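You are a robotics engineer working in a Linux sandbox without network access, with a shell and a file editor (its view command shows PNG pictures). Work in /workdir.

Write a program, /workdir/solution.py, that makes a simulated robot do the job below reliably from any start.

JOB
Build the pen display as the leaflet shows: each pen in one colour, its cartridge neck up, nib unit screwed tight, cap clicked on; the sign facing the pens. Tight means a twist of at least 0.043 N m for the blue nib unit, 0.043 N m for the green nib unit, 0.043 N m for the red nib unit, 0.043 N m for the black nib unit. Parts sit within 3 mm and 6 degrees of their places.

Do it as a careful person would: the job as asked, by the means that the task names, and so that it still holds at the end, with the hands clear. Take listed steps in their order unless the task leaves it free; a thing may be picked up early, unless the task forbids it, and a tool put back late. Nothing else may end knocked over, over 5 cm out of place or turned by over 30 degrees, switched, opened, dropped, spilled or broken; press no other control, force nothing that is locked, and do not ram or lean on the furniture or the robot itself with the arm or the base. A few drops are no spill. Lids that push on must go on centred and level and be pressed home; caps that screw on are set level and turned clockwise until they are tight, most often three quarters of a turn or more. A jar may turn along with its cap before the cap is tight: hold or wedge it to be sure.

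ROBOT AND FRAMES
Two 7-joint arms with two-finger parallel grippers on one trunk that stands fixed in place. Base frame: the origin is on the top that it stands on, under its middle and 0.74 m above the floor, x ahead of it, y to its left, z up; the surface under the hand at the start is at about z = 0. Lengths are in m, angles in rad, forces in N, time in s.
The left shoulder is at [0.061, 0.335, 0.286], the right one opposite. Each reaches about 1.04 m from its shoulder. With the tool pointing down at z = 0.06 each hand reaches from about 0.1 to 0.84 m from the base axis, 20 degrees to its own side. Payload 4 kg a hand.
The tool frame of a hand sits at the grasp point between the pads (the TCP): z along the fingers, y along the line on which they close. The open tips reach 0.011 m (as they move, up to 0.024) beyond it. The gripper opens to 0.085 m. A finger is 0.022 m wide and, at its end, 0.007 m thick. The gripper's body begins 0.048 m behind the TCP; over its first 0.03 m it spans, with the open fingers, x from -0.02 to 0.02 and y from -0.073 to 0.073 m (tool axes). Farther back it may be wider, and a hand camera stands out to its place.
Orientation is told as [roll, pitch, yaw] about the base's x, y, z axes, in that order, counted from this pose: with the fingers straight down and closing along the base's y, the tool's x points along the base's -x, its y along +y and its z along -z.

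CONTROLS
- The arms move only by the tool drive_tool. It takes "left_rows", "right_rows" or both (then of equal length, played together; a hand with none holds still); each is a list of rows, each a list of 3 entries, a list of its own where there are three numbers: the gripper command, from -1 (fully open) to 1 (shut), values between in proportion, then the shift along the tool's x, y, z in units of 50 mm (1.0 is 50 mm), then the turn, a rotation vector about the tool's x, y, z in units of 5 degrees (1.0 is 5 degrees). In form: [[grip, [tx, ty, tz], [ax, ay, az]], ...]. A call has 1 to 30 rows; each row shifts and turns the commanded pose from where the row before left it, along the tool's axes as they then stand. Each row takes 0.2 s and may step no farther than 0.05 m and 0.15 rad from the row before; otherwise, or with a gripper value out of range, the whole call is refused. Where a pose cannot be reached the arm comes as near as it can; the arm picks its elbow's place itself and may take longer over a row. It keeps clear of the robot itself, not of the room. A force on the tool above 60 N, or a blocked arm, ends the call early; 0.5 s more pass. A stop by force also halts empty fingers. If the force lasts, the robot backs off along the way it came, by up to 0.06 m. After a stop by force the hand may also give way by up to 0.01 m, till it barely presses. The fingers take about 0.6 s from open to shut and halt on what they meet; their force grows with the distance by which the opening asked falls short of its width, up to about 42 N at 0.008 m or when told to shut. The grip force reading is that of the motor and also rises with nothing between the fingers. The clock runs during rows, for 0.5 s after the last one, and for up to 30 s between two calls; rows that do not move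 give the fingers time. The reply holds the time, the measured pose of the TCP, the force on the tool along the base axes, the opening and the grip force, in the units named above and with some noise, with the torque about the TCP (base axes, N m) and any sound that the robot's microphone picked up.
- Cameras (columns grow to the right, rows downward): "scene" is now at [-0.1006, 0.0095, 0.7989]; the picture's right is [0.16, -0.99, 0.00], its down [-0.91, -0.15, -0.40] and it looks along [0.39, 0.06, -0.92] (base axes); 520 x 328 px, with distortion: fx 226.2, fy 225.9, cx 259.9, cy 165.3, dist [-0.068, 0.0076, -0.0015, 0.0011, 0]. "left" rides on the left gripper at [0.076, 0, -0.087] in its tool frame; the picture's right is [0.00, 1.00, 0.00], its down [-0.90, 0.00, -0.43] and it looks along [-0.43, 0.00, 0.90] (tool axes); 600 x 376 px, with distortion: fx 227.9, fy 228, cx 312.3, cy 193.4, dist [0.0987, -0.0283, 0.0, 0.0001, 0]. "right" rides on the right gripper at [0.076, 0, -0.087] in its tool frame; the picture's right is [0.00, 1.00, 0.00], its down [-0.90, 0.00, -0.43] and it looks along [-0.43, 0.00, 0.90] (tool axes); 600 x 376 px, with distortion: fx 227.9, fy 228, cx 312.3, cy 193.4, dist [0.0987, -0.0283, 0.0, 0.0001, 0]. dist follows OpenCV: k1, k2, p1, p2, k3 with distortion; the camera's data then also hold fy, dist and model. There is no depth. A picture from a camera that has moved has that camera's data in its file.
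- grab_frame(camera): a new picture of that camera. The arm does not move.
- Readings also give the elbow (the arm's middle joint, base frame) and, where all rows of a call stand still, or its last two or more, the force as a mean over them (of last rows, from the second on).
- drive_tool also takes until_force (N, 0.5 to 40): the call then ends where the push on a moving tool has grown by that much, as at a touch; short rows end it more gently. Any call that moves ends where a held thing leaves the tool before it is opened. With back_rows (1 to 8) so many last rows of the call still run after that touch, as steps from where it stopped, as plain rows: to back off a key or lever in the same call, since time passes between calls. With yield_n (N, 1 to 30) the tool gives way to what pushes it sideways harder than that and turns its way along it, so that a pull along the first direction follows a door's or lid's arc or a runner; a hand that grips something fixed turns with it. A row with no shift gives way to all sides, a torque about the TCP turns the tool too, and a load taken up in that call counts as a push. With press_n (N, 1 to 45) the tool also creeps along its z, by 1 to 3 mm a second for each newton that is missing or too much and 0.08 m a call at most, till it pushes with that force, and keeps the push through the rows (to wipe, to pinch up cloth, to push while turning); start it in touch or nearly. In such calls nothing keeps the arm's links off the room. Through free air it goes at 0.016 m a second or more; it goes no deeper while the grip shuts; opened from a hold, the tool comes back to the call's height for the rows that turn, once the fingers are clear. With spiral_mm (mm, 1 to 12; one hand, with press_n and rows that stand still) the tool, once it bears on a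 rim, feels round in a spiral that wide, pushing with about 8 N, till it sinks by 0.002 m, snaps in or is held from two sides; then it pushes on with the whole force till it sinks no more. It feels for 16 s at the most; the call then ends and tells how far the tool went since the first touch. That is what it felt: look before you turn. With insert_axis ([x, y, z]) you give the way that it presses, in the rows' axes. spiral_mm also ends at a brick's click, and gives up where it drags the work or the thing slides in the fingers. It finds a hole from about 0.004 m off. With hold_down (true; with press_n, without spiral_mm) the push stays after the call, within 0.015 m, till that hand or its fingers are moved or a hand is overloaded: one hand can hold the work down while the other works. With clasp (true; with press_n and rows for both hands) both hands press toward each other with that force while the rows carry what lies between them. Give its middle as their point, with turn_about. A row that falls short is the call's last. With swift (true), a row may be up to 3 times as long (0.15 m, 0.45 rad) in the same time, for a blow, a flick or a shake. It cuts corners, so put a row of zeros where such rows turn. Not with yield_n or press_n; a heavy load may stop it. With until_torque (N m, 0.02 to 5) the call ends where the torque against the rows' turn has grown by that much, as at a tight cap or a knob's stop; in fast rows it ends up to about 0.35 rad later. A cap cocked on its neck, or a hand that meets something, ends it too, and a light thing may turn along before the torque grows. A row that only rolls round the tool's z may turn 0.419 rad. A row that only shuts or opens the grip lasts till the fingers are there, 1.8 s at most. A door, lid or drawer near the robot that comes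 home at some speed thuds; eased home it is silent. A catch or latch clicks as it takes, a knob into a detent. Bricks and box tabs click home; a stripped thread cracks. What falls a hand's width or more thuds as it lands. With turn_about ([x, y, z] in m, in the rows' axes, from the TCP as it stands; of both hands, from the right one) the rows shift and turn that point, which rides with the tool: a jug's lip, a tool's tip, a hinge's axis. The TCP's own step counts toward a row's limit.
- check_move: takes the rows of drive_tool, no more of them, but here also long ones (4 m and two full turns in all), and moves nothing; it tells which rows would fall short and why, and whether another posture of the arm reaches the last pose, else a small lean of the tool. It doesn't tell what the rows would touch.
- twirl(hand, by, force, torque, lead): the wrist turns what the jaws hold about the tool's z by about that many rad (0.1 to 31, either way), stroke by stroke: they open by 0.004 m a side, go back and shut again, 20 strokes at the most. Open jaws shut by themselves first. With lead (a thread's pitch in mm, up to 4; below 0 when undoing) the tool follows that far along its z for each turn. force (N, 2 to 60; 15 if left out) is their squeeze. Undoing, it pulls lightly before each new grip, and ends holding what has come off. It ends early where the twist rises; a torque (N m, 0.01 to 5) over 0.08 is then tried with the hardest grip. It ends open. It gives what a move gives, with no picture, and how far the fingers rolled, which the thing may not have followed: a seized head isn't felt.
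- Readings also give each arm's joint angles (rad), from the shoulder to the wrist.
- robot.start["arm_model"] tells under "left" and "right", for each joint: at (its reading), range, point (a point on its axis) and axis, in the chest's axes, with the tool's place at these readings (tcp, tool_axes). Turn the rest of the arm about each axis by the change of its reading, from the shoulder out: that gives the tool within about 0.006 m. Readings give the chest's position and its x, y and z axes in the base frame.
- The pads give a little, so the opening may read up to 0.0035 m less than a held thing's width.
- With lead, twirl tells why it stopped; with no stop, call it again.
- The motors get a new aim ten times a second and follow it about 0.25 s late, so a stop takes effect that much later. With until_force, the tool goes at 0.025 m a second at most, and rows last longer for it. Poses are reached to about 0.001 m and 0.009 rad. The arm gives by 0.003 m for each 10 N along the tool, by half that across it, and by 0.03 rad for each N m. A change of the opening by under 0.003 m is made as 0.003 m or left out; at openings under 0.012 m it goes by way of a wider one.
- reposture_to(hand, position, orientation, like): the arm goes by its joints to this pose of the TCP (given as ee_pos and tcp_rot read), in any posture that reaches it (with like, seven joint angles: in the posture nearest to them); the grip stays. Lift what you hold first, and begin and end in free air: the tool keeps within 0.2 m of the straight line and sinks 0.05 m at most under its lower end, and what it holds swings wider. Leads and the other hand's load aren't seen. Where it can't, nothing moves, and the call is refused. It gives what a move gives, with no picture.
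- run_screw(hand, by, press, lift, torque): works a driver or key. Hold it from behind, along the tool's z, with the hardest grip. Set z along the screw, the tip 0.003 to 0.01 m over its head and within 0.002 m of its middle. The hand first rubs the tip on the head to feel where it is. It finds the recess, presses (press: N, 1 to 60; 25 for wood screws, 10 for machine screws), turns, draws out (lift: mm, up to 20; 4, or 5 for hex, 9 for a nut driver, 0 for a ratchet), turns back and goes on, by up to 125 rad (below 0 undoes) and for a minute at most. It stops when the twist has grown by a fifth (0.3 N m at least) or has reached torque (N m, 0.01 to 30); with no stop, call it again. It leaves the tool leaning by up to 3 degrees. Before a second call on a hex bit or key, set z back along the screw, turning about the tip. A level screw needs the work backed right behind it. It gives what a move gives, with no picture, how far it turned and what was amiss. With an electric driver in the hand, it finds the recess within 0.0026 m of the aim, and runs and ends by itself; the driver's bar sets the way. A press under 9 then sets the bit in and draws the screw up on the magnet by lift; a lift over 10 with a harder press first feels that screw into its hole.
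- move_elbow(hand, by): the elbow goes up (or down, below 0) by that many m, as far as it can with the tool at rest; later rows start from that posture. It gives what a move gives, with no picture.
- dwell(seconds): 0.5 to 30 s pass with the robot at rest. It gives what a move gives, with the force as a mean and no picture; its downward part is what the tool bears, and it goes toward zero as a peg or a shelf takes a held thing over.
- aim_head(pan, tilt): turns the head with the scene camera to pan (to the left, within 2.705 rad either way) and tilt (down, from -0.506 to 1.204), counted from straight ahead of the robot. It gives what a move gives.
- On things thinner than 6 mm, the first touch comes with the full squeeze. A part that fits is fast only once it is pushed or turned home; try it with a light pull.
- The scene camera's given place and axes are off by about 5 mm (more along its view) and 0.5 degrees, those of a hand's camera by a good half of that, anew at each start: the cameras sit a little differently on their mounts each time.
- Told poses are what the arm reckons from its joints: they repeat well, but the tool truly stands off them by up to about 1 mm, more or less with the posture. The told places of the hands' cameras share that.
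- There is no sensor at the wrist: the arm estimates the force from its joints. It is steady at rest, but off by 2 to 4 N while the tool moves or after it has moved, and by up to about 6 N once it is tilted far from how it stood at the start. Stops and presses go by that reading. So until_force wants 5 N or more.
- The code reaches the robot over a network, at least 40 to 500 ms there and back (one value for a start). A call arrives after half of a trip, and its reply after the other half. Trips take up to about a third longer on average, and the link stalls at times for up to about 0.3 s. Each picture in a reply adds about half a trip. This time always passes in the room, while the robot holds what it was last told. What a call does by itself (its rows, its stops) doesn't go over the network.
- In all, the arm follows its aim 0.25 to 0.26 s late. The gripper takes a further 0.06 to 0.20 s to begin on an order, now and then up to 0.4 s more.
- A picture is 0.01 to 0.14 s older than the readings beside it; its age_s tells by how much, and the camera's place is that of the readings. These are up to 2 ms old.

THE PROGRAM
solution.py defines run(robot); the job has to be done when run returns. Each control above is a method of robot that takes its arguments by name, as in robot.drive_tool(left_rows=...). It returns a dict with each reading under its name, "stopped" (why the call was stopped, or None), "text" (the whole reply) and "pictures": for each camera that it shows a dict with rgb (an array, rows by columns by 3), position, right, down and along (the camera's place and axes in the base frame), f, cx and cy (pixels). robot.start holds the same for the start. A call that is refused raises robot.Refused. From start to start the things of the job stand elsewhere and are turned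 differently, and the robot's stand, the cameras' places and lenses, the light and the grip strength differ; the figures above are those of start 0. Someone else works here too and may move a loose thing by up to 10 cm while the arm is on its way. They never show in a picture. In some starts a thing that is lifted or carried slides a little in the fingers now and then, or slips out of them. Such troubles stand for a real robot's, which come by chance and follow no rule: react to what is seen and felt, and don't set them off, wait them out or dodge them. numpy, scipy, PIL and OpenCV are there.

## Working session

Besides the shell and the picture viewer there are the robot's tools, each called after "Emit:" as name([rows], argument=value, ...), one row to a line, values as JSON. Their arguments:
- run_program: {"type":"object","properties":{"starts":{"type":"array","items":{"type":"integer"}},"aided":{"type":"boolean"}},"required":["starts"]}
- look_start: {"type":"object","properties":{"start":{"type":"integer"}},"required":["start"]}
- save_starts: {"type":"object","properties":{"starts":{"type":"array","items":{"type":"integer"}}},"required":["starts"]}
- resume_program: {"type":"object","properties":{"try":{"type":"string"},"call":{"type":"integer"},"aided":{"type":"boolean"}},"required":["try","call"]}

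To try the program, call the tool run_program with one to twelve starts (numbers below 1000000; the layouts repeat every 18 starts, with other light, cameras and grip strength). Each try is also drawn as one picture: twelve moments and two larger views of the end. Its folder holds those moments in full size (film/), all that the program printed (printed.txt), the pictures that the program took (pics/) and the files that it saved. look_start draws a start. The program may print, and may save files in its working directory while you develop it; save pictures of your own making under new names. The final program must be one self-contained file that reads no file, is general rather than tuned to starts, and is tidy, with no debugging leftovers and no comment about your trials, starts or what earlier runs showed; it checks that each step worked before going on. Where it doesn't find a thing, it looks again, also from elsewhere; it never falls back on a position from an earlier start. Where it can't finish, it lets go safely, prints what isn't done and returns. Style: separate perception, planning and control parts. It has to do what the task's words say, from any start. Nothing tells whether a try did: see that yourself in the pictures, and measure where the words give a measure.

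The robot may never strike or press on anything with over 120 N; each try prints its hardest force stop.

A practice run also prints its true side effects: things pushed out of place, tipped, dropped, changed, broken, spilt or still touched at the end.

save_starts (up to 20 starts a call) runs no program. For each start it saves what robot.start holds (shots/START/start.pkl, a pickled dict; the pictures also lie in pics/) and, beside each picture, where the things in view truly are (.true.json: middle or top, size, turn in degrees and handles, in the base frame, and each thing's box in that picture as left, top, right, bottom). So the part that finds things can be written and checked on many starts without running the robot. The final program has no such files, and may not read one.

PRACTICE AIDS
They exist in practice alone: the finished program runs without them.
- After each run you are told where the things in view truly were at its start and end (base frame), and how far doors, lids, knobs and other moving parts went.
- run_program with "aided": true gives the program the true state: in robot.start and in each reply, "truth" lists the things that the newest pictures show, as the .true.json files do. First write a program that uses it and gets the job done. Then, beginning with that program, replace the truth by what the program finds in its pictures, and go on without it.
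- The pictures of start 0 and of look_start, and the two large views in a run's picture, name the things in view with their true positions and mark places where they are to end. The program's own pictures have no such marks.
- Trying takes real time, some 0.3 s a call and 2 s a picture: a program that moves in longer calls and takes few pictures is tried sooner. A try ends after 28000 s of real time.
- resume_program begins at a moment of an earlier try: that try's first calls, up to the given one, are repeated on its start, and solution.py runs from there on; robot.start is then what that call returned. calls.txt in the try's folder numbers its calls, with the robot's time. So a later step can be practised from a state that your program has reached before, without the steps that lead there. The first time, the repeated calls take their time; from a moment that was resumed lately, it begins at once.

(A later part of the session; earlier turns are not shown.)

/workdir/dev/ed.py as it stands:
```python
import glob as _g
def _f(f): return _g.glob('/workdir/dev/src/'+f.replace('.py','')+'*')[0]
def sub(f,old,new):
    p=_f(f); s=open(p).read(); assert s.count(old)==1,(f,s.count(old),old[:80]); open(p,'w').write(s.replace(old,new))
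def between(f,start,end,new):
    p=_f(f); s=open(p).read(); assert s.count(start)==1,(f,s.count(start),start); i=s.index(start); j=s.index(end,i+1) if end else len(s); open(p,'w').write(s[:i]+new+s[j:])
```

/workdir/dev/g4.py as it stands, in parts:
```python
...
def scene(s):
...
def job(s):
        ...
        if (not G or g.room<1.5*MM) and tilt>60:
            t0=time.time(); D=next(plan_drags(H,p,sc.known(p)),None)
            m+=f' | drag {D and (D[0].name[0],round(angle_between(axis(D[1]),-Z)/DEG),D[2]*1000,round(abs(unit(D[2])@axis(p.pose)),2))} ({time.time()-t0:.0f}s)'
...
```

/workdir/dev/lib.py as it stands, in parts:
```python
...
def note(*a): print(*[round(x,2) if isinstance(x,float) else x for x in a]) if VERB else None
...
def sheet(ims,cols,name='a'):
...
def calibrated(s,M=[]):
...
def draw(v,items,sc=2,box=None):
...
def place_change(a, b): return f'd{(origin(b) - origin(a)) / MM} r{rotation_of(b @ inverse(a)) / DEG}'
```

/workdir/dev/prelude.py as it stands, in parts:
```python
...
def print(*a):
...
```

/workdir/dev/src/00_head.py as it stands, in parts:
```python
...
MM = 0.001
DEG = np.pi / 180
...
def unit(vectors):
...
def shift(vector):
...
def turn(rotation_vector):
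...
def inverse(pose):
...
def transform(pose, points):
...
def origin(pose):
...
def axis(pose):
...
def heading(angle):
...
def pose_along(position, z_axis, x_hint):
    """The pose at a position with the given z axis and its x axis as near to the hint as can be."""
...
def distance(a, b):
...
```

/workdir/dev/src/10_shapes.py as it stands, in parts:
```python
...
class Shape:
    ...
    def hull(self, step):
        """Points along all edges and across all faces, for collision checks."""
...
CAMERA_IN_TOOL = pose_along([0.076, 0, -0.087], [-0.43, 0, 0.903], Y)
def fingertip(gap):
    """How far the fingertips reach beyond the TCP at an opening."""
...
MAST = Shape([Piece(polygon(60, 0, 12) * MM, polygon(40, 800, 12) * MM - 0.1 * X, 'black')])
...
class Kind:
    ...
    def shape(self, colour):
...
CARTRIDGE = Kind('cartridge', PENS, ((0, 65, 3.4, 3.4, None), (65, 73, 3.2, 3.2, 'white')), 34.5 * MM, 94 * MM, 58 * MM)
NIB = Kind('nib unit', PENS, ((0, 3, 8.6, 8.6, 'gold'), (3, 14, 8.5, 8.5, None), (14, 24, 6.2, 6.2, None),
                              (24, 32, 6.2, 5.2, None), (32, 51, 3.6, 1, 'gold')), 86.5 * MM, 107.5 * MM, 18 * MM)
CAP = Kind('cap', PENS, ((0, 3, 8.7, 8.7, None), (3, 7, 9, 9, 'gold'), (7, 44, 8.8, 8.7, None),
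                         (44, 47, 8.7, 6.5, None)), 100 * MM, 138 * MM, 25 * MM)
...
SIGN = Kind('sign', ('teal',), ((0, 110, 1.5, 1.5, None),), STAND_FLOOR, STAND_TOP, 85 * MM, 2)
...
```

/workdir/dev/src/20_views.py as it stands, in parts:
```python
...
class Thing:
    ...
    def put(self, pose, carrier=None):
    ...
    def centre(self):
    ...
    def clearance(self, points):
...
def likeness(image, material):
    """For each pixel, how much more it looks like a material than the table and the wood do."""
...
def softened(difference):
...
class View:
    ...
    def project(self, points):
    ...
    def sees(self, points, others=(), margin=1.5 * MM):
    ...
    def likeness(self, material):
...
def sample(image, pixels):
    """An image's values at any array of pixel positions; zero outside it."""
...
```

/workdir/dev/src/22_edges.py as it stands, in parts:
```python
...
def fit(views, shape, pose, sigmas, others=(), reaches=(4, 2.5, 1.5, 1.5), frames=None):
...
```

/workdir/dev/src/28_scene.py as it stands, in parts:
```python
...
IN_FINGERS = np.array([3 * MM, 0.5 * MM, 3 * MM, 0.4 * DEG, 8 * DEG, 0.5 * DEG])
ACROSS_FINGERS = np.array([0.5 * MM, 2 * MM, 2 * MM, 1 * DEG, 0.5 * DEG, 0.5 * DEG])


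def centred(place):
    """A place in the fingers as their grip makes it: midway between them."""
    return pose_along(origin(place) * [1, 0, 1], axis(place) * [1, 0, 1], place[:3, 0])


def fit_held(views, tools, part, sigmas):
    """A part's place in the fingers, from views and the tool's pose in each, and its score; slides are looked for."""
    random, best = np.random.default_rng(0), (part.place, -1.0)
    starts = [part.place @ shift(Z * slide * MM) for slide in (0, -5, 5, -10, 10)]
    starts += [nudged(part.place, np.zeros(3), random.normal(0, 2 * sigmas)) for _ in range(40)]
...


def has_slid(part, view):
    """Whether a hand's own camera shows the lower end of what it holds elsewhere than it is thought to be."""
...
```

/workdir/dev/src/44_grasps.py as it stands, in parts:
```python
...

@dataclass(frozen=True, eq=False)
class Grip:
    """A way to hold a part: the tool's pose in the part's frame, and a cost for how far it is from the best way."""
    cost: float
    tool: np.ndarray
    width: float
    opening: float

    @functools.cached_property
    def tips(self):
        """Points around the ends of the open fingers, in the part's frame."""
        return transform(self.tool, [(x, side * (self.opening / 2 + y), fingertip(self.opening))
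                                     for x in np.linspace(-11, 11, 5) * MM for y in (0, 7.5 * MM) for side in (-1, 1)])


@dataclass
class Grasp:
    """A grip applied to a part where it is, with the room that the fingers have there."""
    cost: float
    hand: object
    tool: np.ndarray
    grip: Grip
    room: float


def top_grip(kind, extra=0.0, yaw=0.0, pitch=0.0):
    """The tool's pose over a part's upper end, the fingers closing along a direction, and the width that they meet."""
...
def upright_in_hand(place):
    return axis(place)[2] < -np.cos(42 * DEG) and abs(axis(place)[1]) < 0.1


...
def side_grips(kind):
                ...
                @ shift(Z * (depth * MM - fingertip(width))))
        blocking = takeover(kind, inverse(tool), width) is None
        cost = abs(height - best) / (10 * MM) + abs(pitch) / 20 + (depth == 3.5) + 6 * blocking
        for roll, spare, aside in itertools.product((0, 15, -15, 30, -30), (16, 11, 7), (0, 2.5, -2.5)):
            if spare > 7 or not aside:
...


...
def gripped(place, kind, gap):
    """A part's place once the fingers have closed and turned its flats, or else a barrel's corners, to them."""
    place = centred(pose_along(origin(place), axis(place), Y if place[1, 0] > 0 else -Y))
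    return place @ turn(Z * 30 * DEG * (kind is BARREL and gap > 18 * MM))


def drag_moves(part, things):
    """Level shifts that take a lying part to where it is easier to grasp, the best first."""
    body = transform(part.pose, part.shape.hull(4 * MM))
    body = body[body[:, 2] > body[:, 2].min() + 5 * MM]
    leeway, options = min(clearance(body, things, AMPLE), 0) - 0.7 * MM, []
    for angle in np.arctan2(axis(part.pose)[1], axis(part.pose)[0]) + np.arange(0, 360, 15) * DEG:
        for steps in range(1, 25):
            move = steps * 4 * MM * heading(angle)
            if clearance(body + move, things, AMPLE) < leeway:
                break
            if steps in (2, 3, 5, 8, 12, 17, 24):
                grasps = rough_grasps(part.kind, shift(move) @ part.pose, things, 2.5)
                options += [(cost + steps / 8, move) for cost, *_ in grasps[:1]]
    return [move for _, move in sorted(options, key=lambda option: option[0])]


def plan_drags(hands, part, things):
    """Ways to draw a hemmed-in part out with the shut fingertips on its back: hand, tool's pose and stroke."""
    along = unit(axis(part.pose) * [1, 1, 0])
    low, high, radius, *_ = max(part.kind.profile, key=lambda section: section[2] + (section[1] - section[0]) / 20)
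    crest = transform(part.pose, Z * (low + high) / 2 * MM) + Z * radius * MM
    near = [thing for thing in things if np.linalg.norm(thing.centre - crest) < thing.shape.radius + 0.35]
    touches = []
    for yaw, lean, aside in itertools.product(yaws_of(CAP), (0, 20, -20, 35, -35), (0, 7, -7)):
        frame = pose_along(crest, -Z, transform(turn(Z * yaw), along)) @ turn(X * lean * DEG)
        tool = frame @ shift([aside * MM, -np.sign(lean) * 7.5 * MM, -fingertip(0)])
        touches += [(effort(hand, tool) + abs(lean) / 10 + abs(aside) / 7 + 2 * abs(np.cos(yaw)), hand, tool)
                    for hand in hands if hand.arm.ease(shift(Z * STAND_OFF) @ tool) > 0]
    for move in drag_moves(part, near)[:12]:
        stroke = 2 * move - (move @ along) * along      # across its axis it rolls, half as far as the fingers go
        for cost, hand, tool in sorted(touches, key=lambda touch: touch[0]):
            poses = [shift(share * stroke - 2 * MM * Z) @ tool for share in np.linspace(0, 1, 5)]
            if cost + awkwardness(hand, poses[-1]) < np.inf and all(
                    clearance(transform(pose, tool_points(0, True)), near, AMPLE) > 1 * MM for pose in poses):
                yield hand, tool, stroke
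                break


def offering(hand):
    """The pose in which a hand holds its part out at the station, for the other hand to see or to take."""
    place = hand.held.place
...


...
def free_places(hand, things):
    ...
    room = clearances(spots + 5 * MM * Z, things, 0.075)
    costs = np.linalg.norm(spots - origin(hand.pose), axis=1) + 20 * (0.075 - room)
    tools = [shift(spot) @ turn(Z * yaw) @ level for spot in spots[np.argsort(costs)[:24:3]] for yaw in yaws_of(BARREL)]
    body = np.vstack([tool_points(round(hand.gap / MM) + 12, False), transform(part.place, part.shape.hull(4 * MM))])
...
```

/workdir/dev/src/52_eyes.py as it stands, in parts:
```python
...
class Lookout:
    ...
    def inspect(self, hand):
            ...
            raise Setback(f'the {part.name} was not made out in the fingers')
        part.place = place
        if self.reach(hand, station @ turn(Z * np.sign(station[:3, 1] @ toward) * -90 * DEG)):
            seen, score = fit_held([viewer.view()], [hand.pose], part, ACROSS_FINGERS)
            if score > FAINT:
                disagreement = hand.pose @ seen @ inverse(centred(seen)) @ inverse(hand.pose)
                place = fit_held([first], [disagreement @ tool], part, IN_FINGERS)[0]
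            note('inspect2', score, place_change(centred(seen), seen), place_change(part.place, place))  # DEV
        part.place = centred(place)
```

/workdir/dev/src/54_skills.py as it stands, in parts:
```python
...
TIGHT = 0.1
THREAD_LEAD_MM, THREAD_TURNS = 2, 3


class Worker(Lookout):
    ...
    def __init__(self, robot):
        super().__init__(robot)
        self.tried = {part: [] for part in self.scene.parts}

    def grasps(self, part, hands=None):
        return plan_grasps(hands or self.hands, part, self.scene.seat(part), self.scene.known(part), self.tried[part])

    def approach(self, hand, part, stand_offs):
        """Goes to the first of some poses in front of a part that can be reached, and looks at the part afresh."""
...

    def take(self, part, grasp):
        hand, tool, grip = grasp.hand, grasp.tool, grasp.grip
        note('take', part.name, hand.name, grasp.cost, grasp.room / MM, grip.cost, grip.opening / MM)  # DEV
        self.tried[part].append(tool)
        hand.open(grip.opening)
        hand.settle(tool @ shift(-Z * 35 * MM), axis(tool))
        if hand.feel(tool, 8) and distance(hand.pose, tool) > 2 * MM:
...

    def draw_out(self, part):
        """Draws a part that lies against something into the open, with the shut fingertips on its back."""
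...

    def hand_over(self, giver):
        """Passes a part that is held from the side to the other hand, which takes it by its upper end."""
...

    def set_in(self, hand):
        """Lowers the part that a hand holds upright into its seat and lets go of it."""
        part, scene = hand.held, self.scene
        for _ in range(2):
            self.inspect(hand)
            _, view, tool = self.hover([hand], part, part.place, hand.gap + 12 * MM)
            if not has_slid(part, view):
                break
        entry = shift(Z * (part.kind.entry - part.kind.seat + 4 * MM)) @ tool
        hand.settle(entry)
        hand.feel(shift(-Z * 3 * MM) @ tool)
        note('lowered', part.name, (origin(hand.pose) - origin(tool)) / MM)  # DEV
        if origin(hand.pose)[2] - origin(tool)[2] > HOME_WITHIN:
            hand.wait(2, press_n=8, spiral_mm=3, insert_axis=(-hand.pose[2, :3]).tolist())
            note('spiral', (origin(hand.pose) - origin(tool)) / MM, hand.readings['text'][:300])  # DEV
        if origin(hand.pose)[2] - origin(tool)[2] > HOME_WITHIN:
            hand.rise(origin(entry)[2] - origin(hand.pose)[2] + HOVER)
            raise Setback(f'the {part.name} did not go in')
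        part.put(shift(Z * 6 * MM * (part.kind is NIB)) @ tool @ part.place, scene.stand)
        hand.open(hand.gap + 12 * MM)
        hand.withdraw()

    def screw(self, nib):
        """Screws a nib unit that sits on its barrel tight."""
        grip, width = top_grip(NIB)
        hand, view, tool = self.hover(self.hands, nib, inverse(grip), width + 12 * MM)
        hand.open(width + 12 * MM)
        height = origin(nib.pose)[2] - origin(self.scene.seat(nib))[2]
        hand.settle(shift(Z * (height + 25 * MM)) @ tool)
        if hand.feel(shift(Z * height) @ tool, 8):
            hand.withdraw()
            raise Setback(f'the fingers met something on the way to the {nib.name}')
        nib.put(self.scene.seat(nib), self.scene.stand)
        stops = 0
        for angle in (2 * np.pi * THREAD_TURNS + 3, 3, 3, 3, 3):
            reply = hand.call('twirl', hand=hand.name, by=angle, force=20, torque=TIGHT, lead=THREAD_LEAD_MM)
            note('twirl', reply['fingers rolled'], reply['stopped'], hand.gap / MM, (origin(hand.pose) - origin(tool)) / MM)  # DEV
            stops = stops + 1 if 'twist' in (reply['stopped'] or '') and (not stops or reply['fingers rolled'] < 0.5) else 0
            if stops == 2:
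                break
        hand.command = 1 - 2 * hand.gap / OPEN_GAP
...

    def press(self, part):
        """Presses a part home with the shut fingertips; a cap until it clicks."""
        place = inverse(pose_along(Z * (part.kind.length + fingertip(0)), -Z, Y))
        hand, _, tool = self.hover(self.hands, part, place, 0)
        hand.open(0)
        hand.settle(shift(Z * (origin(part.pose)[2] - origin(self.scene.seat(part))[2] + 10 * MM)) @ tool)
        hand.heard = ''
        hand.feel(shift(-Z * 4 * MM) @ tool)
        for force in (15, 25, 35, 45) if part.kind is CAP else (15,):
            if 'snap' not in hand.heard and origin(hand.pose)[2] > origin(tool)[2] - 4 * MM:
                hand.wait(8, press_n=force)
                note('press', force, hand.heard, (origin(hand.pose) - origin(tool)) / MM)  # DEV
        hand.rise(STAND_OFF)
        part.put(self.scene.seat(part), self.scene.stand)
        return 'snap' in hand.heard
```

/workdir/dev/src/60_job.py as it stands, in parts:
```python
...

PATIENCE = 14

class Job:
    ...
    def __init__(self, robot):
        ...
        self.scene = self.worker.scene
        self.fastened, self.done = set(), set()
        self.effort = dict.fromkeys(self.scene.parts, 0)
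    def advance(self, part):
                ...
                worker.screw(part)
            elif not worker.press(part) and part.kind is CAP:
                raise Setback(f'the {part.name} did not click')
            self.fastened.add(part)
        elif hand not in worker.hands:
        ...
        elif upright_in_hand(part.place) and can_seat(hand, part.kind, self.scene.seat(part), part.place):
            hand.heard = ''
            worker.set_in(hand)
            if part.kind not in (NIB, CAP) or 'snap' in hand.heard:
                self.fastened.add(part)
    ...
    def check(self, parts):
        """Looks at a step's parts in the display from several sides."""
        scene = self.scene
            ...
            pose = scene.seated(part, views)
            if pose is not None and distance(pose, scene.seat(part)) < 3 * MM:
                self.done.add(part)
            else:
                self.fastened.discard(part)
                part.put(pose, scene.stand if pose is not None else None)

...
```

```bash
cd /workdir; export OMP_NUM_THREADS=1 OPENBLAS_NUM_THREADS=1; cp -r dev/src dev/src_015; python - <<'E'
exec(open('/workdir/dev/ed.py').read())
# ---- drags
between('44_grasps','def drag_moves','def offering','''def drag_moves(part, things):
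    """Level shifts along or across a lying part that lead, by one or two, to where it is easier to grasp."""
    def slides(start, line, lengths):
        for way in (line, -line):
            for length in range(4, lengths[-1] + 1, 4):
                if clearance(body + start + length * MM * way, things, AMPLE) < leeway:
                    break
                if length in lengths:
                    yield length * MM * way

    def cost_after(*moves):
        grasps = rough_grasps(part.kind, shift(sum(moves)) @ part.pose, things, 2.5)
        return (grasps[0][0] if grasps else np.inf) + sum(2 + np.linalg.norm(move) / (30 * MM) for move in moves)

    body = transform(part.pose, part.shape.hull(4 * MM))
    body = body[body[:, 2] > body[:, 2].min() + 5 * MM]
    leeway, options = min(clearance(body, things, AMPLE), 0) - 0.7 * MM, []
    along = unit(axis(part.pose) * [1, 1, 0])
    lines = ((np.cross(Z, along), (8, 12, 16, 24)), (along, (12, 20, 32, 48, 68, 96)))
    for first, second in itertools.permutations(lines):
        for move in slides(0, *first):
            cost = cost_after(move)
            further = [cost_after(move, more) for more in slides(move, *second)] if cost > 6 else []
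            options.append((min([cost] + further), move))
    return sorted((option for option in options if option[0] < np.inf), key=lambda option: option[0])


def fingertip_faces(ahead):
    """Frames of the shut fingers' end face, x ahead and z down: cost, frame, tool's pose in it, and its half sides."""
    for quarter, lean, sway in itertools.product(range(4), (0, 20, 35), (0, 20, -20)):
        frame = pose_along(np.zeros(3), -Z, ahead) @ turn(-Y * lean * DEG) @ turn(X * sway * DEG)
        halves = np.roll([11 * MM, 7.5 * MM], quarter)
        yield lean / 20 + abs(sway) / 15, frame, turn(Z * quarter * 90 * DEG) @ shift(-Z * fingertip(0)), halves


def rolls(part, move):
    """Ways to roll a part sideways under the fingertips, as far as their face is long: cost, tool, stroke and move."""
    low, high, radius, *_ = max(part.kind.profile, key=lambda section: section[2] + (section[1] - section[0]) / 20)
    middle, ahead = transform(part.pose, Z * (low + high) / 2 * MM), unit(move)
    for cost, frame, tool, (half_length, half_width) in fingertip_faces(ahead):
        lowest = -np.sign(frame[2, 1].round(3)) * half_width
        contact = middle - radius * MM * unit(np.cross(frame[:3, 0], np.cross(-Z, ahead)))
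        for length, aside in itertools.product(np.array([19, 13, 9, 5]) * MM, np.array([0, 5, -5]) * MM):
            if length < 2 * half_length:
                rolled = min(length - 1 * MM, np.linalg.norm(move))
                yield (cost + abs(aside) / (8 * MM) + 3 * (np.linalg.norm(move) / rolled - 1),
                       shift(contact) @ frame @ shift([half_length - length, aside - lowest, 0]) @ tool,
                       rolled * (ahead + frame[:3, 0]), rolled * ahead)


def pushes(part, move):
    """Ways to push a part along its axis with the fingertips: cost, tool, stroke and move."""
    ahead, body = unit(move), transform(part.pose, part.shape.hull(2 * MM))
    top = body[:, 2].max()
    for (cost, frame, tool, _), depth, aside in itertools.product(fingertip_faces(ahead), (10, 7, 4), (0, 4, -4, 8, -8)):
        fingers = transform(frame @ tool, tool_points(0, True))
        tips = fingers[fingers[:, 2] < fingers[:, 2].min() + depth * MM]
        rear = ((body[body[:, 2] > top - (depth + 2) * MM] - part.centre) @ ahead).min()
        place = part.centre + (rear - 4 * MM - (tips @ ahead).max()) * ahead + aside * MM * np.cross(Z, ahead)
        place[2] = top - depth * MM - tips[:, 2].min()
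        yield cost + abs(aside) / 5 + (10 - depth) / 4, shift(place) @ frame @ tool, move + 4 * MM * ahead, move


def plan_drags(hands, part, things):
    """The best few ways to bring a hemmed-in part into the open, the best first."""
    near = [thing for thing in things if np.linalg.norm(thing.centre - part.centre) < thing.shape.radius + 0.35]
    fingers, found = tool_points(0, True), []
    for later, wanted in drag_moves(part, near)[:8]:
        rolling = abs(unit(wanted) @ axis(part.pose)) < 0.5
        options = [(later + cost + effort(hand, tool), hand, tool, stroke, move)
                   for cost, tool, stroke, move in (rolls if rolling else pushes)(part, wanted) for hand in hands
                   if hand.arm.ease(tool @ shift(-Z * STAND_OFF)) > 0]
        for cost, hand, tool, stroke, move in sorted(options, key=lambda option: option[0]):
            if cost == np.inf or len(found) > 3 and cost > found[3].cost:
                break
            ends = [shift(share * stroke) @ tool for share in (0, 1, 0.5, 0.25, 0.75)]
            poses = [end @ shift(Z * depth) for depth in (2 * MM * rolling, -0.02, -0.05) for end in ends]
            if awkwardness(hand, ends[1]) < np.inf and all(
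                    clearance(transform(pose, fingers), near, AMPLE) > 1.2 * MM for pose in poses):
                found = sorted(found + [Drag(cost, hand, tool, stroke, move, rolling)], key=lambda drag: drag.cost)
    return found[:6]


''')
sub('44_grasps','''@dataclass
class Grasp:
    """A grip applied to a part where it is, with the room that the fingers have there."""
    cost: float
    hand: object
    tool: np.ndarray
    grip: Grip
    room: float
''','''@dataclass
class Approach:
    """A pose of a hand at a part, to which it comes along its fingers."""
    cost: float
    hand: object
    tool: np.ndarray

    @property
    def stand_off(self):
        return self.tool @ shift(-Z * STAND_OFF)


@dataclass
class Grasp(Approach):
    """A grip applied to a part where it is, with the room that the fingers have there."""
    grip: Grip
    room: float


@dataclass
class Drag(Approach):
    """A stroke of the shut fingertips that moves a lying part, by rolling or by pushing it."""
    stroke: np.ndarray
    move: np.ndarray
    rolling: bool
''')
# ---- takeover margins
sub('44_grasps','''        blocking = takeover(kind, inverse(tool), width) is None
        cost = abs(height - best) / (10 * MM) + abs(pitch) / 20 + (depth == 3.5) + 6 * blocking
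''','''        blocking = takeover(kind, inverse(shift(Z * 2 * MM) @ tool), width) is None
        cost = abs(height - best) / (10 * MM) + abs(pitch) / 20 + (depth == 3.5) + 6 * blocking
''')
sub('44_grasps','''    costs = np.linalg.norm(spots - origin(hand.pose), axis=1) + 20 * (0.075 - room)
''','''    ease = np.array([hand.arm.ease(pose_along(spot, -Z, X)) for spot in spots])
    costs = np.linalg.norm(spots - origin(hand.pose), axis=1) + 20 * (0.075 - room) + 10 * np.maximum(0.04 - ease, 0)
''')
# ---- skills
between('54_skills','    def approach','    def take','''    def approaches(self, part):
        """The best grasps of a part or, if it is hemmed in, the best ways to draw it out."""
        grasps = self.grasps(part)
        cramped = not grasps or grasps[0].room < 1.5 * MM and len(self.tried[part]) % 4 < 3
        if cramped and axis(part.pose)[2] < 0.5 and part.kind is not SIGN:
            grasps = plan_drags(self.hands, part, self.scene.known(part)) or grasps
        if not grasps:
            raise Setback(f'no way was found to take hold of the {part.name}')
        return grasps

    def spread(self, hand, approach):
        """Sets the opening that an approach needs, clear of all things."""
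        gap = approach.grip.opening if isinstance(approach, Grasp) else 0
        if clearance(transform(hand.pose, tool_points(round(gap / MM), False)), self.scene.known(), AMPLE) < AMPLE:
            hand.rise(STAND_OFF)
        hand.open(gap)

    def come_near(self, hand, outer, inner):
        """Goes to a pose in front of a part, unless the hand is about there already; False if there is no way."""
        return hand.off(outer) < 12 * MM and hand.arm.follow(hand.joints, interpolate(hand.pose, inner)) or self.reach(
            hand, outer, [inner])

    def pick(self, part):
        """Goes near a part and looks at it afresh; then picks it up, or else makes room around it."""
        options, views = self.approaches(part), []
        hand = options[0].hand
        self.park(hand.other)
        self.spread(hand, options[0])
        if not part.carrier:
            views += self.look(hand, [part.centre], 0.17, [origin(options[0].stand_off @ CAMERA_IN_TOOL) - part.centre])
        if not any(self.reach(hand, option.stand_off, [option.tool]) for option in options if option.hand is hand):
            self.tried[part] += [option.tool for option in options[:3]]
            raise Setback(f'there was no way to the {part.name}')
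        views.append(hand.view())
        self.scene.review(part.centre, views, part)
        if not self.scene.confirm(part, views):
            raise Setback(f'the {part.name} was not where it had been seen')
        options = self.approaches(part)
        for option in options:
            if option.hand is hand and option.cost < options[0].cost + 4 and self.come_near(hand, option.stand_off, option.tool):
                self.tried[part].append(option.tool)
                self.spread(hand, option)
                return self.take(part, option) if isinstance(option, Grasp) else self.draw_out(part, option)
        raise Setback(f'the {part.name} called for another approach')

''')
sub('54_skills','''        self.tried[part].append(tool)
        hand.open(grip.opening)
        hand.settle''','''        hand.settle''')
between('54_skills','    def draw_out','    def hand_over','''    def draw_out(self, part, drag):
        """Rolls or pushes a part that lies against something toward the open."""
        hand, tool = drag.hand, drag.tool
        hand.settle(tool @ shift(-Z * 14 * MM), axis(tool))
        touched = bool(hand.line(tool @ shift(Z * 5 * MM * drag.rolling), 1.2 * MM, until_force=5.5))
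        note('drag', part.name, hand.name, drag.rolling, drag.cost, drag.move / MM, touched, origin(inverse(tool) @ hand.pose) / MM)  # DEV
        if touched >= drag.rolling and origin(inverse(tool) @ hand.pose)[2] > -3 * MM:
            hand.line(shift(drag.stroke) @ hand.pose, 2.5 * MM, until_force=15)
            part.put(shift(drag.move) @ part.pose)
        hand.withdraw()

''')
sub('54_skills','''    def grasps(self, part, hands=None):
        return plan_grasps(hands or self.hands,''','''    def grasps(self, part):
        return plan_grasps(self.hands,''')
between('54_skills','    def set_in','    def screw','''    def set_in(self, hand):
        """Lowers the part that a hand holds upright into its seat and lets go of it."""
        part, kind = hand.held, hand.held.kind
        for _ in range(2):
            self.inspect(hand)
            _, view, tool = self.hover([hand], part, part.place, hand.gap + 12 * MM)
            seat = tool @ part.place
            if confirm_held(part, view):
                break
        tool = seat @ inverse(part.place)
        hand.settle(shift(Z * (kind.entry - kind.seat + 4 * MM)) @ tool)
        if not self.lower(hand, tool):
            hand.line(shift(Z * (kind.entry - kind.seat + HOVER)) @ tool)
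            raise Setback(f'the {part.name} did not go in')
        part.put(shift(Z * THREAD_LEAD * THREAD_TURNS * (kind is NIB)) @ seat, self.scene.stand)
        hand.open(hand.gap + 12 * MM)
        hand.withdraw()

    def lower(self, hand, tool):
        """Feels a held part down to its seat; False if it stays on a rim.

        The stand's holes are found by rubbing. A pen would lean along with that, so there the part is lifted each time.
        """
        def height():
            return origin(hand.pose)[2] - origin(tool)[2]

        on_pen = hand.held.kind in (CARTRIDGE, NIB, CAP)
        for attempt, aside in enumerate(PROBES if on_pen else PROBES[:1]):
            if attempt:
                hand.rise(4 * MM)
                hand.line(shift(aside + Z * (height() + 2 * MM)) @ tool)
            hand.feel(shift(aside - Z * 3 * MM) @ tool)
            note('lowered', hand.held.name, aside / MM, (origin(hand.pose) - origin(tool)) / MM)  # DEV
            if height() < HOME_WITHIN:
                return True
        if not on_pen:
            hand.wait(2, press_n=8, spiral_mm=3, insert_axis=(-hand.pose[2, :3]).tolist())
            note('spiral', (origin(hand.pose) - origin(tool)) / MM)  # DEV
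        return height() < HOME_WITHIN

''')
sub('54_skills','''THREAD_LEAD_MM, THREAD_TURNS = 2, 3
''','''THREAD_LEAD, THREAD_TURNS = 2 * MM, 3
PROBES = [0 * X] + [radius * MM * heading(angle * DEG) for radius, angles in (
    (1.2, (0, 180, 90, 270)), (1.9, (45, 225, 135, 315)), (2.8, (0, 180, 90, 270))) for angle in angles]
''')
sub('54_skills','''        stops = 0
        for angle in (2 * np.pi * THREAD_TURNS + 3, 3, 3, 3, 3):
            reply = hand.call('twirl', hand=hand.name, by=angle, force=20, torque=TIGHT, lead=THREAD_LEAD_MM)
''','''        stops, left = 0, 2 * np.pi * THREAD_TURNS + 2
        for _ in range(6):
            reply = hand.call('twirl', hand=hand.name, by=max(left, 3), force=20, torque=TIGHT, lead=THREAD_LEAD / MM)
            left -= reply['fingers rolled']
''')
between('54_skills','    def press',None,'''    def press(self, part):
        """Presses a part home with the shut fingertips, a cap until it clicks; False if it stays too high."""
        place = inverse(pose_along(Z * (part.kind.length + fingertip(0)), -Z, Y))
        hand, _, tool = self.hover(self.hands, part, place, 0)
        hand.open(0)
        hand.settle(shift(Z * (origin(part.pose)[2] - origin(self.scene.seat(part))[2] + 10 * MM)) @ tool)
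        hand.heard = ''
        if not hand.feel(shift(-Z * 6 * MM) @ tool):
            hand.rise(STAND_OFF)
            part.put(None)
            raise Setback(f'the {part.name} was not felt in its place')
        for force in (12, 19, 26, 33, 40, 45, 45) if part.kind is CAP and part not in self.clicked else (12,):
            if 'snap' not in hand.heard:
                hand.move([shift(Z * (origin(hand.pose)[2] - origin(tool)[2])) @ tool] * 8, press_n=force)
                note('press', force, hand.heard, (origin(hand.pose) - origin(tool)) / MM)  # DEV
        if 'snap' in hand.heard:
            self.clicked.add(part)
        height = origin(hand.pose)[2] - origin(tool)[2]
        hand.rise(STAND_OFF)
        part.put(shift(Z * max(height - 2 * MM, 0)) @ self.scene.seat(part), self.scene.stand)
        return height < 2.5 * MM
''')
sub('54_skills','''        self.tried = {part: [] for part in self.scene.parts}
''','''        self.tried = {part: [] for part in self.scene.parts}
        self.clicked = set()
''')
sub('54_skills','''        hand.settle(shift(Z * (kind.entry - kind.seat + 4 * MM)) @ tool)
''','''        hand.settle(shift(Z * (kind.entry - kind.seat + 4 * MM)) @ tool)
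        hand.heard = ''
''')
sub('54_skills','''        part.put(shift(Z * THREAD_LEAD''','''        if 'snap' in hand.heard:
            self.clicked.add(part)
        part.put(shift(Z * THREAD_LEAD''')
# ---- in-hand
between('28_scene','def has_slid',None,'''def confirm_held(part, view):
    """Corrects a part's sideways place in the fingers by the hand's own camera; False if it seems to have slid."""
    tool = part.carrier.pose
    place = fit([view], part.shape, part.place, IN_FINGERS * [1, 2, 0.2, 3, 1, 1], (), (5, 3, 2, 1.5), [tool])[0]
    seen, expected = (view.project(transform(pose, part.shape.pieces[0].bottom)) for pose in (tool @ place, part.pose))
    across_end = seen[seen[:, 1].argmin()] + [[0, 1.5], [0, -1.5]]
    end = max(-np.diff(sample(view.likeness(material), across_end))[0] for material in part.shape.materials[:2])
    note('own view', softened(end), (seen - expected).mean(0), place_change(part.place, place))  # DEV
    if np.abs((seen - expected).mean(0)).max() > 3 or softened(end) < 0.2:
        return False
    part.place = shift((origin(place) - origin(part.place)) * Y) @ part.place
    return True
''')
sub('28_scene','''ACROSS_FINGERS = np.array([0.5 * MM, 2 * MM, 2 * MM, 1 * DEG, 0.5 * DEG, 0.5 * DEG])''','''ACROSS_FINGERS = np.array([0.5 * MM, 2 * MM, 2 * MM, 4 * DEG, 0.5 * DEG, 0.5 * DEG])''')
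between('28_scene','def centred','def fit_held','''def centred(place):
    """A place in the fingers as their grip makes it: midway between the pads and, unless clearly askew, along them."""
    along = axis(place) if abs(axis(place)[1]) > 1.5 * DEG else axis(place) * [1, 0, 1]
    length = (15 * MM * Z - origin(place)) @ axis(place)
    pads = (origin(place) + length * axis(place)) * [1, 0, 1]
    return pose_along(pads - length * unit(along), along, place[:3, 0])


''')
sub('44_grasps','''    place = centred(pose_along(origin(place), axis(place), Y if place[1, 0] > 0 else -Y))
''','''    place = pose_along(origin(place) * [1, 0, 1], axis(place) * [1, 0, 1], Y if place[1, 0] > 0 else -Y)
''')
sub('52_eyes','''        part.place = place
        if self.reach(hand, station @ turn(Z * np.sign(station[:3, 1] @ toward) * -90 * DEG)):
            seen, score = fit_held([viewer.view()], [hand.pose], part, ACROSS_FINGERS)
            if score > FAINT:
                disagreement = hand.pose @ seen @ inverse(centred(seen)) @ inverse(hand.pose)
                place = fit_held([first], [disagreement @ tool], part, IN_FINGERS)[0]
            note('inspect2', score, place_change(centred(seen), seen), place_change(part.place, place))  # DEV
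        part.place = centred(place)
''','''        part.place = centred(place)
        if self.reach(hand, station @ turn(Z * np.sign(station[:3, 1] @ toward) * -90 * DEG)):
            seen, score = fit_held([viewer.view()], [hand.pose], part, ACROSS_FINGERS)
            note('inspect2', score, place_change(centred(seen), seen), place_change(part.place, centred(seen)))  # DEV
            if score > FAINT:
                part.place = centred(seen)
                disagreement = hand.pose @ seen @ inverse(part.pose)
                part.place = centred(fit_held([first], [disagreement @ tool], part, IN_FINGERS)[0])
''')
sub('44_grasps','''abs(axis(place)[1]) < 0.1''','''abs(axis(place)[1]) < 0.25''')
# ---- job
sub('60_job','''            elif not worker.press(part) and part.kind is CAP:
                raise Setback(f'the {part.name} did not click')
''','''            elif not worker.press(part) or part.kind is CAP and part not in worker.clicked:
                raise Setback(f'the {part.name} did not go home')
''')
sub('60_job','''            hand.heard = ''
            worker.set_in(hand)
            if part.kind not in (NIB, CAP) or 'snap' in hand.heard:''','''            worker.set_in(hand)
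            if part.kind not in (NIB, CAP) or part in worker.clicked:''')
sub('60_job','''            if pose is not None and distance(pose, scene.seat(part)) < 3 * MM:
                self.done.add(part)
            else:
                self.fastened.discard(part)
''','''            if pose is not None and (origin(pose)[2] < origin(scene.seat(part))[2] + 3 * MM or part in self.redone):
                self.done.add(part)
            else:
                self.fastened.discard(part)
                self.done.discard(part)
                self.redone |= set() if pose is None else {part}
''')
sub('60_job','''        self.fastened, self.done = set(), set()''','''        self.fastened, self.redone, self.done = set(), set(), set()''')
sub('60_job','PATIENCE = 14','PATIENCE = 20')
sub('60_job','''        """Looks at a step's parts in the display from several sides."""''','''        """Looks at a step's parts from several sides. One that seems to stand too high is fastened once more."""''')
E
sed -i 's/D=next(plan_drags(H,p,sc.known(p)),None)/D=(plan_drags(H,p,sc.known(p))+[None])[0]/; s/{D and (D\[0\].name\[0\].*,2))} (/{D and (D.hand.name[0],round(angle_between(axis(D.tool),-Z)\/DEG),"roll" if D.rolling else "push",round(float(np.linalg.norm(D.move))*1000),round(float(D.cost),1))} (/' dev/g4.py
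timeout 570 python dev/g4.py | cut -c1-170 | grep -E "drag|^[0-9]+:|NONE" | sed -E 's/ nib unit/ nib/; s/side +//'
```

```text
0: blue nib c7.9 l room 2.9 lean 18 (1s)
    black nib c11.8 r room 0.1 lean 15 (0s) | drag ('r', 0, 'push', 68, 5.3) (2s)
1: blue nib c13.7 r USELESS room 2.6 lean 2 (2s)
    black nib NONE [ 135.31 -266.14    6.02] tilt 101 (0s) | drag ('r', 40, 'push', 48, 9.3) (1s)
19: blue nib c16.7 r USELESS room 1.8 lean 10 (1s)
    black nib NONE [ 135.6  -265.69    6.63] tilt 102 (0s) | drag ('r', 40, 'push', 48, 9.1) (1s)
2: blue nib c13.7 r room 0.4 lean 29 (0s) | drag ('r', 0, 'roll', 18, 4.4) (1s)
3: red nib c10.4 r USELESS room 3.0 lean 25 (0s)
    blue cap c11.0 r room 0.3 lean 15 (0s) | drag ('r', 0, 'roll', 16, 2.7) (1s)
    black cap c10.1 r room 0.5 lean 15 (1s) | drag ('r', 0, 'roll', 8, 2.7) (1s)
4: blue nib c8.1 r room 1.6 lean 26 (0s)
    red nib NONE [ 401.68 -572.09    7.35] tilt 99 (0s) | drag ('r', 0, 'roll', 16, 4.3) (1s)
5: green nib NONE [ 241.25 -455.3     6.55] tilt 102 (0s) | drag ('r', 20, 'push', 68, 6.3) (1s)
    green cap c8.7 r room 0.5 lean 15 (1s) | drag ('r', 0, 'roll', 8, 2.7) (1s)
6: blue nib c9.3 r room 0.7 lean 12 (0s) | drag ('r', 0, 'push', 12, 2.9) (2s)
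    black nib NONE [ 300.41 -338.07   18.62] tilt 98 (0s) | drag ('r', 20, 'roll', 12, 4.4) (1s)
    black cap c18.6 l room 0.0 lean 15 (0s) | drag ('r', 20, 'push', 68, 5.9) (1s)
7: blue nib NONE [ 399.77 -312.44   18.73] tilt 95 (0s) | drag ('r', 0, 'roll', 12, 4.7) (2s)
    black cap c7.0 r room 1.0 lean 15 (0s) | drag ('r', 0, 'roll', 8, 2.5) (2s)
8: red nib c11.9 r USELESS room 2.7 lean 11 (1s)
    black nib c16.2 l room 0.3 lean 18 (0s) | drag ('r', 20, 'push', 68, 6.3) (1s)
9: blue nib c14.0 l room 0.5 lean 18 (0s) | drag ('r', 20, 'roll', 16, 4.6) (1s)
    green nib NONE [ 384.8  -288.97    5.46] tilt 101 (0s) | drag None (0s)
    blue cap c9.4 r room 0.8 lean 15 (0s) | drag ('r', 20, 'push', 12, 4.0) (2s)
10: green nib c18.2 r USELESS room 0.3 lean 16 (1s) | drag None (1s)
    red nib NONE [ 425.82 -219.1     6.44] tilt 101 (0s) | drag ('r', 20, 'push', 68, 7.8) (2s)
11: blue nib c9.2 r room 0.7 lean 18 (0s) | drag ('r', 20, 'roll', 12, 4.2) (1s)
    green nib c19.7 l room 0.6 lean 29 (0s) | drag ('r', 20, 'push', 32, 5.9) (1s)
    red nib c18.5 l room 1.3 lean 25 (0s) | drag ('r', 20, 'roll', 8, 4.5) (1s)
12: red nib c10.1 l room 3.3 lean 5 (0s)
13: green nib c9.2 r room 0.6 lean 18 (0s) | drag ('r', 0, 'roll', 16, 2.8) (1s)
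    black nib NONE [ 197.69 -471.84    6.35] tilt 99 (0s) | drag ('r', 20, 'roll', 18, 5.5) (1s)
    green cap c19.9 r USELESS room 0.5 lean 30 (0s) | drag ('r', 20, 'push', 20, 5.8) (1s)
14: green nib c8.8 r room 0.6 lean 7 (0s) | drag ('r', 0, 'roll', 8, 2.4) (1s)
    black nib NONE [ 376.99 -269.      6.1 ] tilt 99 (0s) | drag ('r', 0, 'push', 12, 3.1) (2s)
15: blue nib c11.1 r room 0.7 lean 15 (0s) | drag ('r', 0, 'roll', 12, 3.1) (2s)
    green nib c15.8 l room 0.7 lean 19 (0s) | drag ('r', 40, 'push', 12, 8.7) (1s)
    red nib c19.9 l USELESS room 0.9 lean 11 (0s) | drag ('r', 20, 'push', 12, 7.7) (1s)
    black nib c20.9 l USELESS room 0.7 lean 8 (0s) | drag ('r', 20, 'roll', 16, 5.5) (2s)
    blue cap c12.0 r room 0.2 lean 15 (1s) | drag ('r', 28, 'push', 12, 6.0) (1s)
    green cap NONE [ 265.95 -176.46    8.48] tilt 89 (0s) | drag ('r', 0, 'roll', 12, 4.1) (2s)
    black cap c9.3 r room 0.2 lean 14 (1s) | drag ('r', 0, 'roll', 8, 3.3) (1s)
16: blue nib c10.6 r room 0.2 lean 18 (0s) | drag ('r', 0, 'roll', 16, 3.1) (1s)
    red nib c8.6 r room 1.1 lean 15 (0s) | drag ('r', 0, 'roll', 16, 3.0) (1s)
    black cap c7.1 r room 1.3 lean 1 (0s) | drag ('r', 20, 'roll', 8, 3.5) (2s)
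17: green nib c21.0 l USELESS room 1.5 lean 5 (0s) | drag ('r', 20, 'push', 20, 4.3) (1s)
    black nib c9.3 r room 1.0 lean 15 (0s) | drag ('r', 0, 'roll', 12, 2.9) (1s)
    black cap NONE [ 316.61 -276.45    8.59] tilt 89 (0s) | drag ('r', 0, 'roll', 12, 3.4) (2s)
```

```bash
cd /workdir; export OMP_NUM_THREADS=1 OPENBLAS_NUM_THREADS=1; cat dev/g5.py | head -30; python - <<'E'
exec(open('/workdir/dev/g4.py').read().split("if __name__")[0])
ims=[]
for s,name in ((9,'green nib unit'),(10,'green nib unit'),(1,'black nib unit')):
    sc=scene(s); p=[t for t in sc.parts if t.name==name][0]; d,V=calibrated(s)
    near=sorted([v for v in V if v.sees(p.centre[None])[0]],key=lambda v:np.linalg.norm(v.eye-p.centre))[:4]
    print(s,origin(p.pose),axis(p.pose),[(t.name,round(t.clearance(transform(p.pose,p.shape.hull(.003))).min()*1000,1)) for t in sc.known(p) if t.clearance(p.centre[None])[0]<.05])
    print([(round(c,1),m*1000) for c,m in drag_moves(p,sc.known(p))][:6])
    for v in near:
        im=draw(v,[(t.shape,t.pose) for t in sc.known() if t.shape is not MAST and np.linalg.norm(t.centre-p.centre)<.3],3); x,y=np.clip(v.project(p.centre),60,[540,316]).astype(int); ims.append(im[(y-60)*3:(y+60)*3,(x-60)*3:(x+60)*3])
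sheet(ims,4)
E
```

```text
exec(open('/workdir/dev/g4.py').read().split("if __name__")[0])
def top(sc,c=None,S=1.0,W=400,H=400,extra=()):
    c=origin(sc.board.pose) if c is None else c
    im=np.full((H,W,3),150,np.uint8)
    def px(P): return np.round(np.c_[W/2-(P[:,1]-c[1])*1000*S,H/2-(P[:,0]-c[0])*1000*S]*16).astype(np.int32)
    L=[]
    for t in sc.known():
        if t.shape in(MAST,LEAFLET): continue
        for pc in (t.shape.pieces[:1] if t.shape is TRAY else t.shape.pieces):
            P=transform(t.pose,pc.corners); col=np.array(COLOURS[pc.material])*(0.7 if t.shape is TRAY or (t.shape is BOARD and P[:,2].max()>.02) else 1)
            L.append((P[:,2].max(),P,col))
    for z,P,col in sorted(L,key=lambda x:x[0]):
        cv2.fillConvexPoly(im,cv2.convexHull(px(P)),tuple(map(int,col)),cv2.LINE_AA,4)
    for P,col in extra: cv2.polylines(im,[cv2.convexHull(px(P))],True,col,1,cv2.LINE_AA,4)
    return im
if __name__=='__main__':
    sheet([label(top(scene(s),S=.9,W=370,H=330),s) for s in range(18)],5)
9 [ 0.38 -0.26  0.01] [ 0.18 -0.96 -0.2 ] [('peg board', np.float64(6.5)), ('tray', np.float64(3.9)), ('red nib unit', np.float64(24.1)), ('black nib unit', np.float64(16.0)), ('purple ink bottle', np.float64(25.2))]
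[]
10 [ 0.28 -0.21  0.01] [ 0.34 -0.93  0.17] [('stand', np.float64(3.1)), ('peg board', np.float64(0.1)), ('green cap', np.float64(22.8))]
[(np.float64(12.6), array([ 7.51,  2.75, -0.  ]))]
1 [ 0.15 -0.29  0.01] [-0.4   0.9  -0.19] [('peg board', np.float64(1.5)), ('green nib unit', np.float64(17.1))]
[(np.float64(2.8), array([-21.96,  -9.67,   0.  ])), (np.float64(3.7), array([-19.35,  43.93,  -0.  ])), (np.float64(4.3), array([-27.41,  62.23,  -0.  ])), (np.float64(4.4), array([-14.64,  -6.45,   0.  ])), (np.float64(5.0), array([-4.84, 10.98, -0.  ])), (np.float64(5.2), array([-8.06, 18.3 , -0.  ]))]
```

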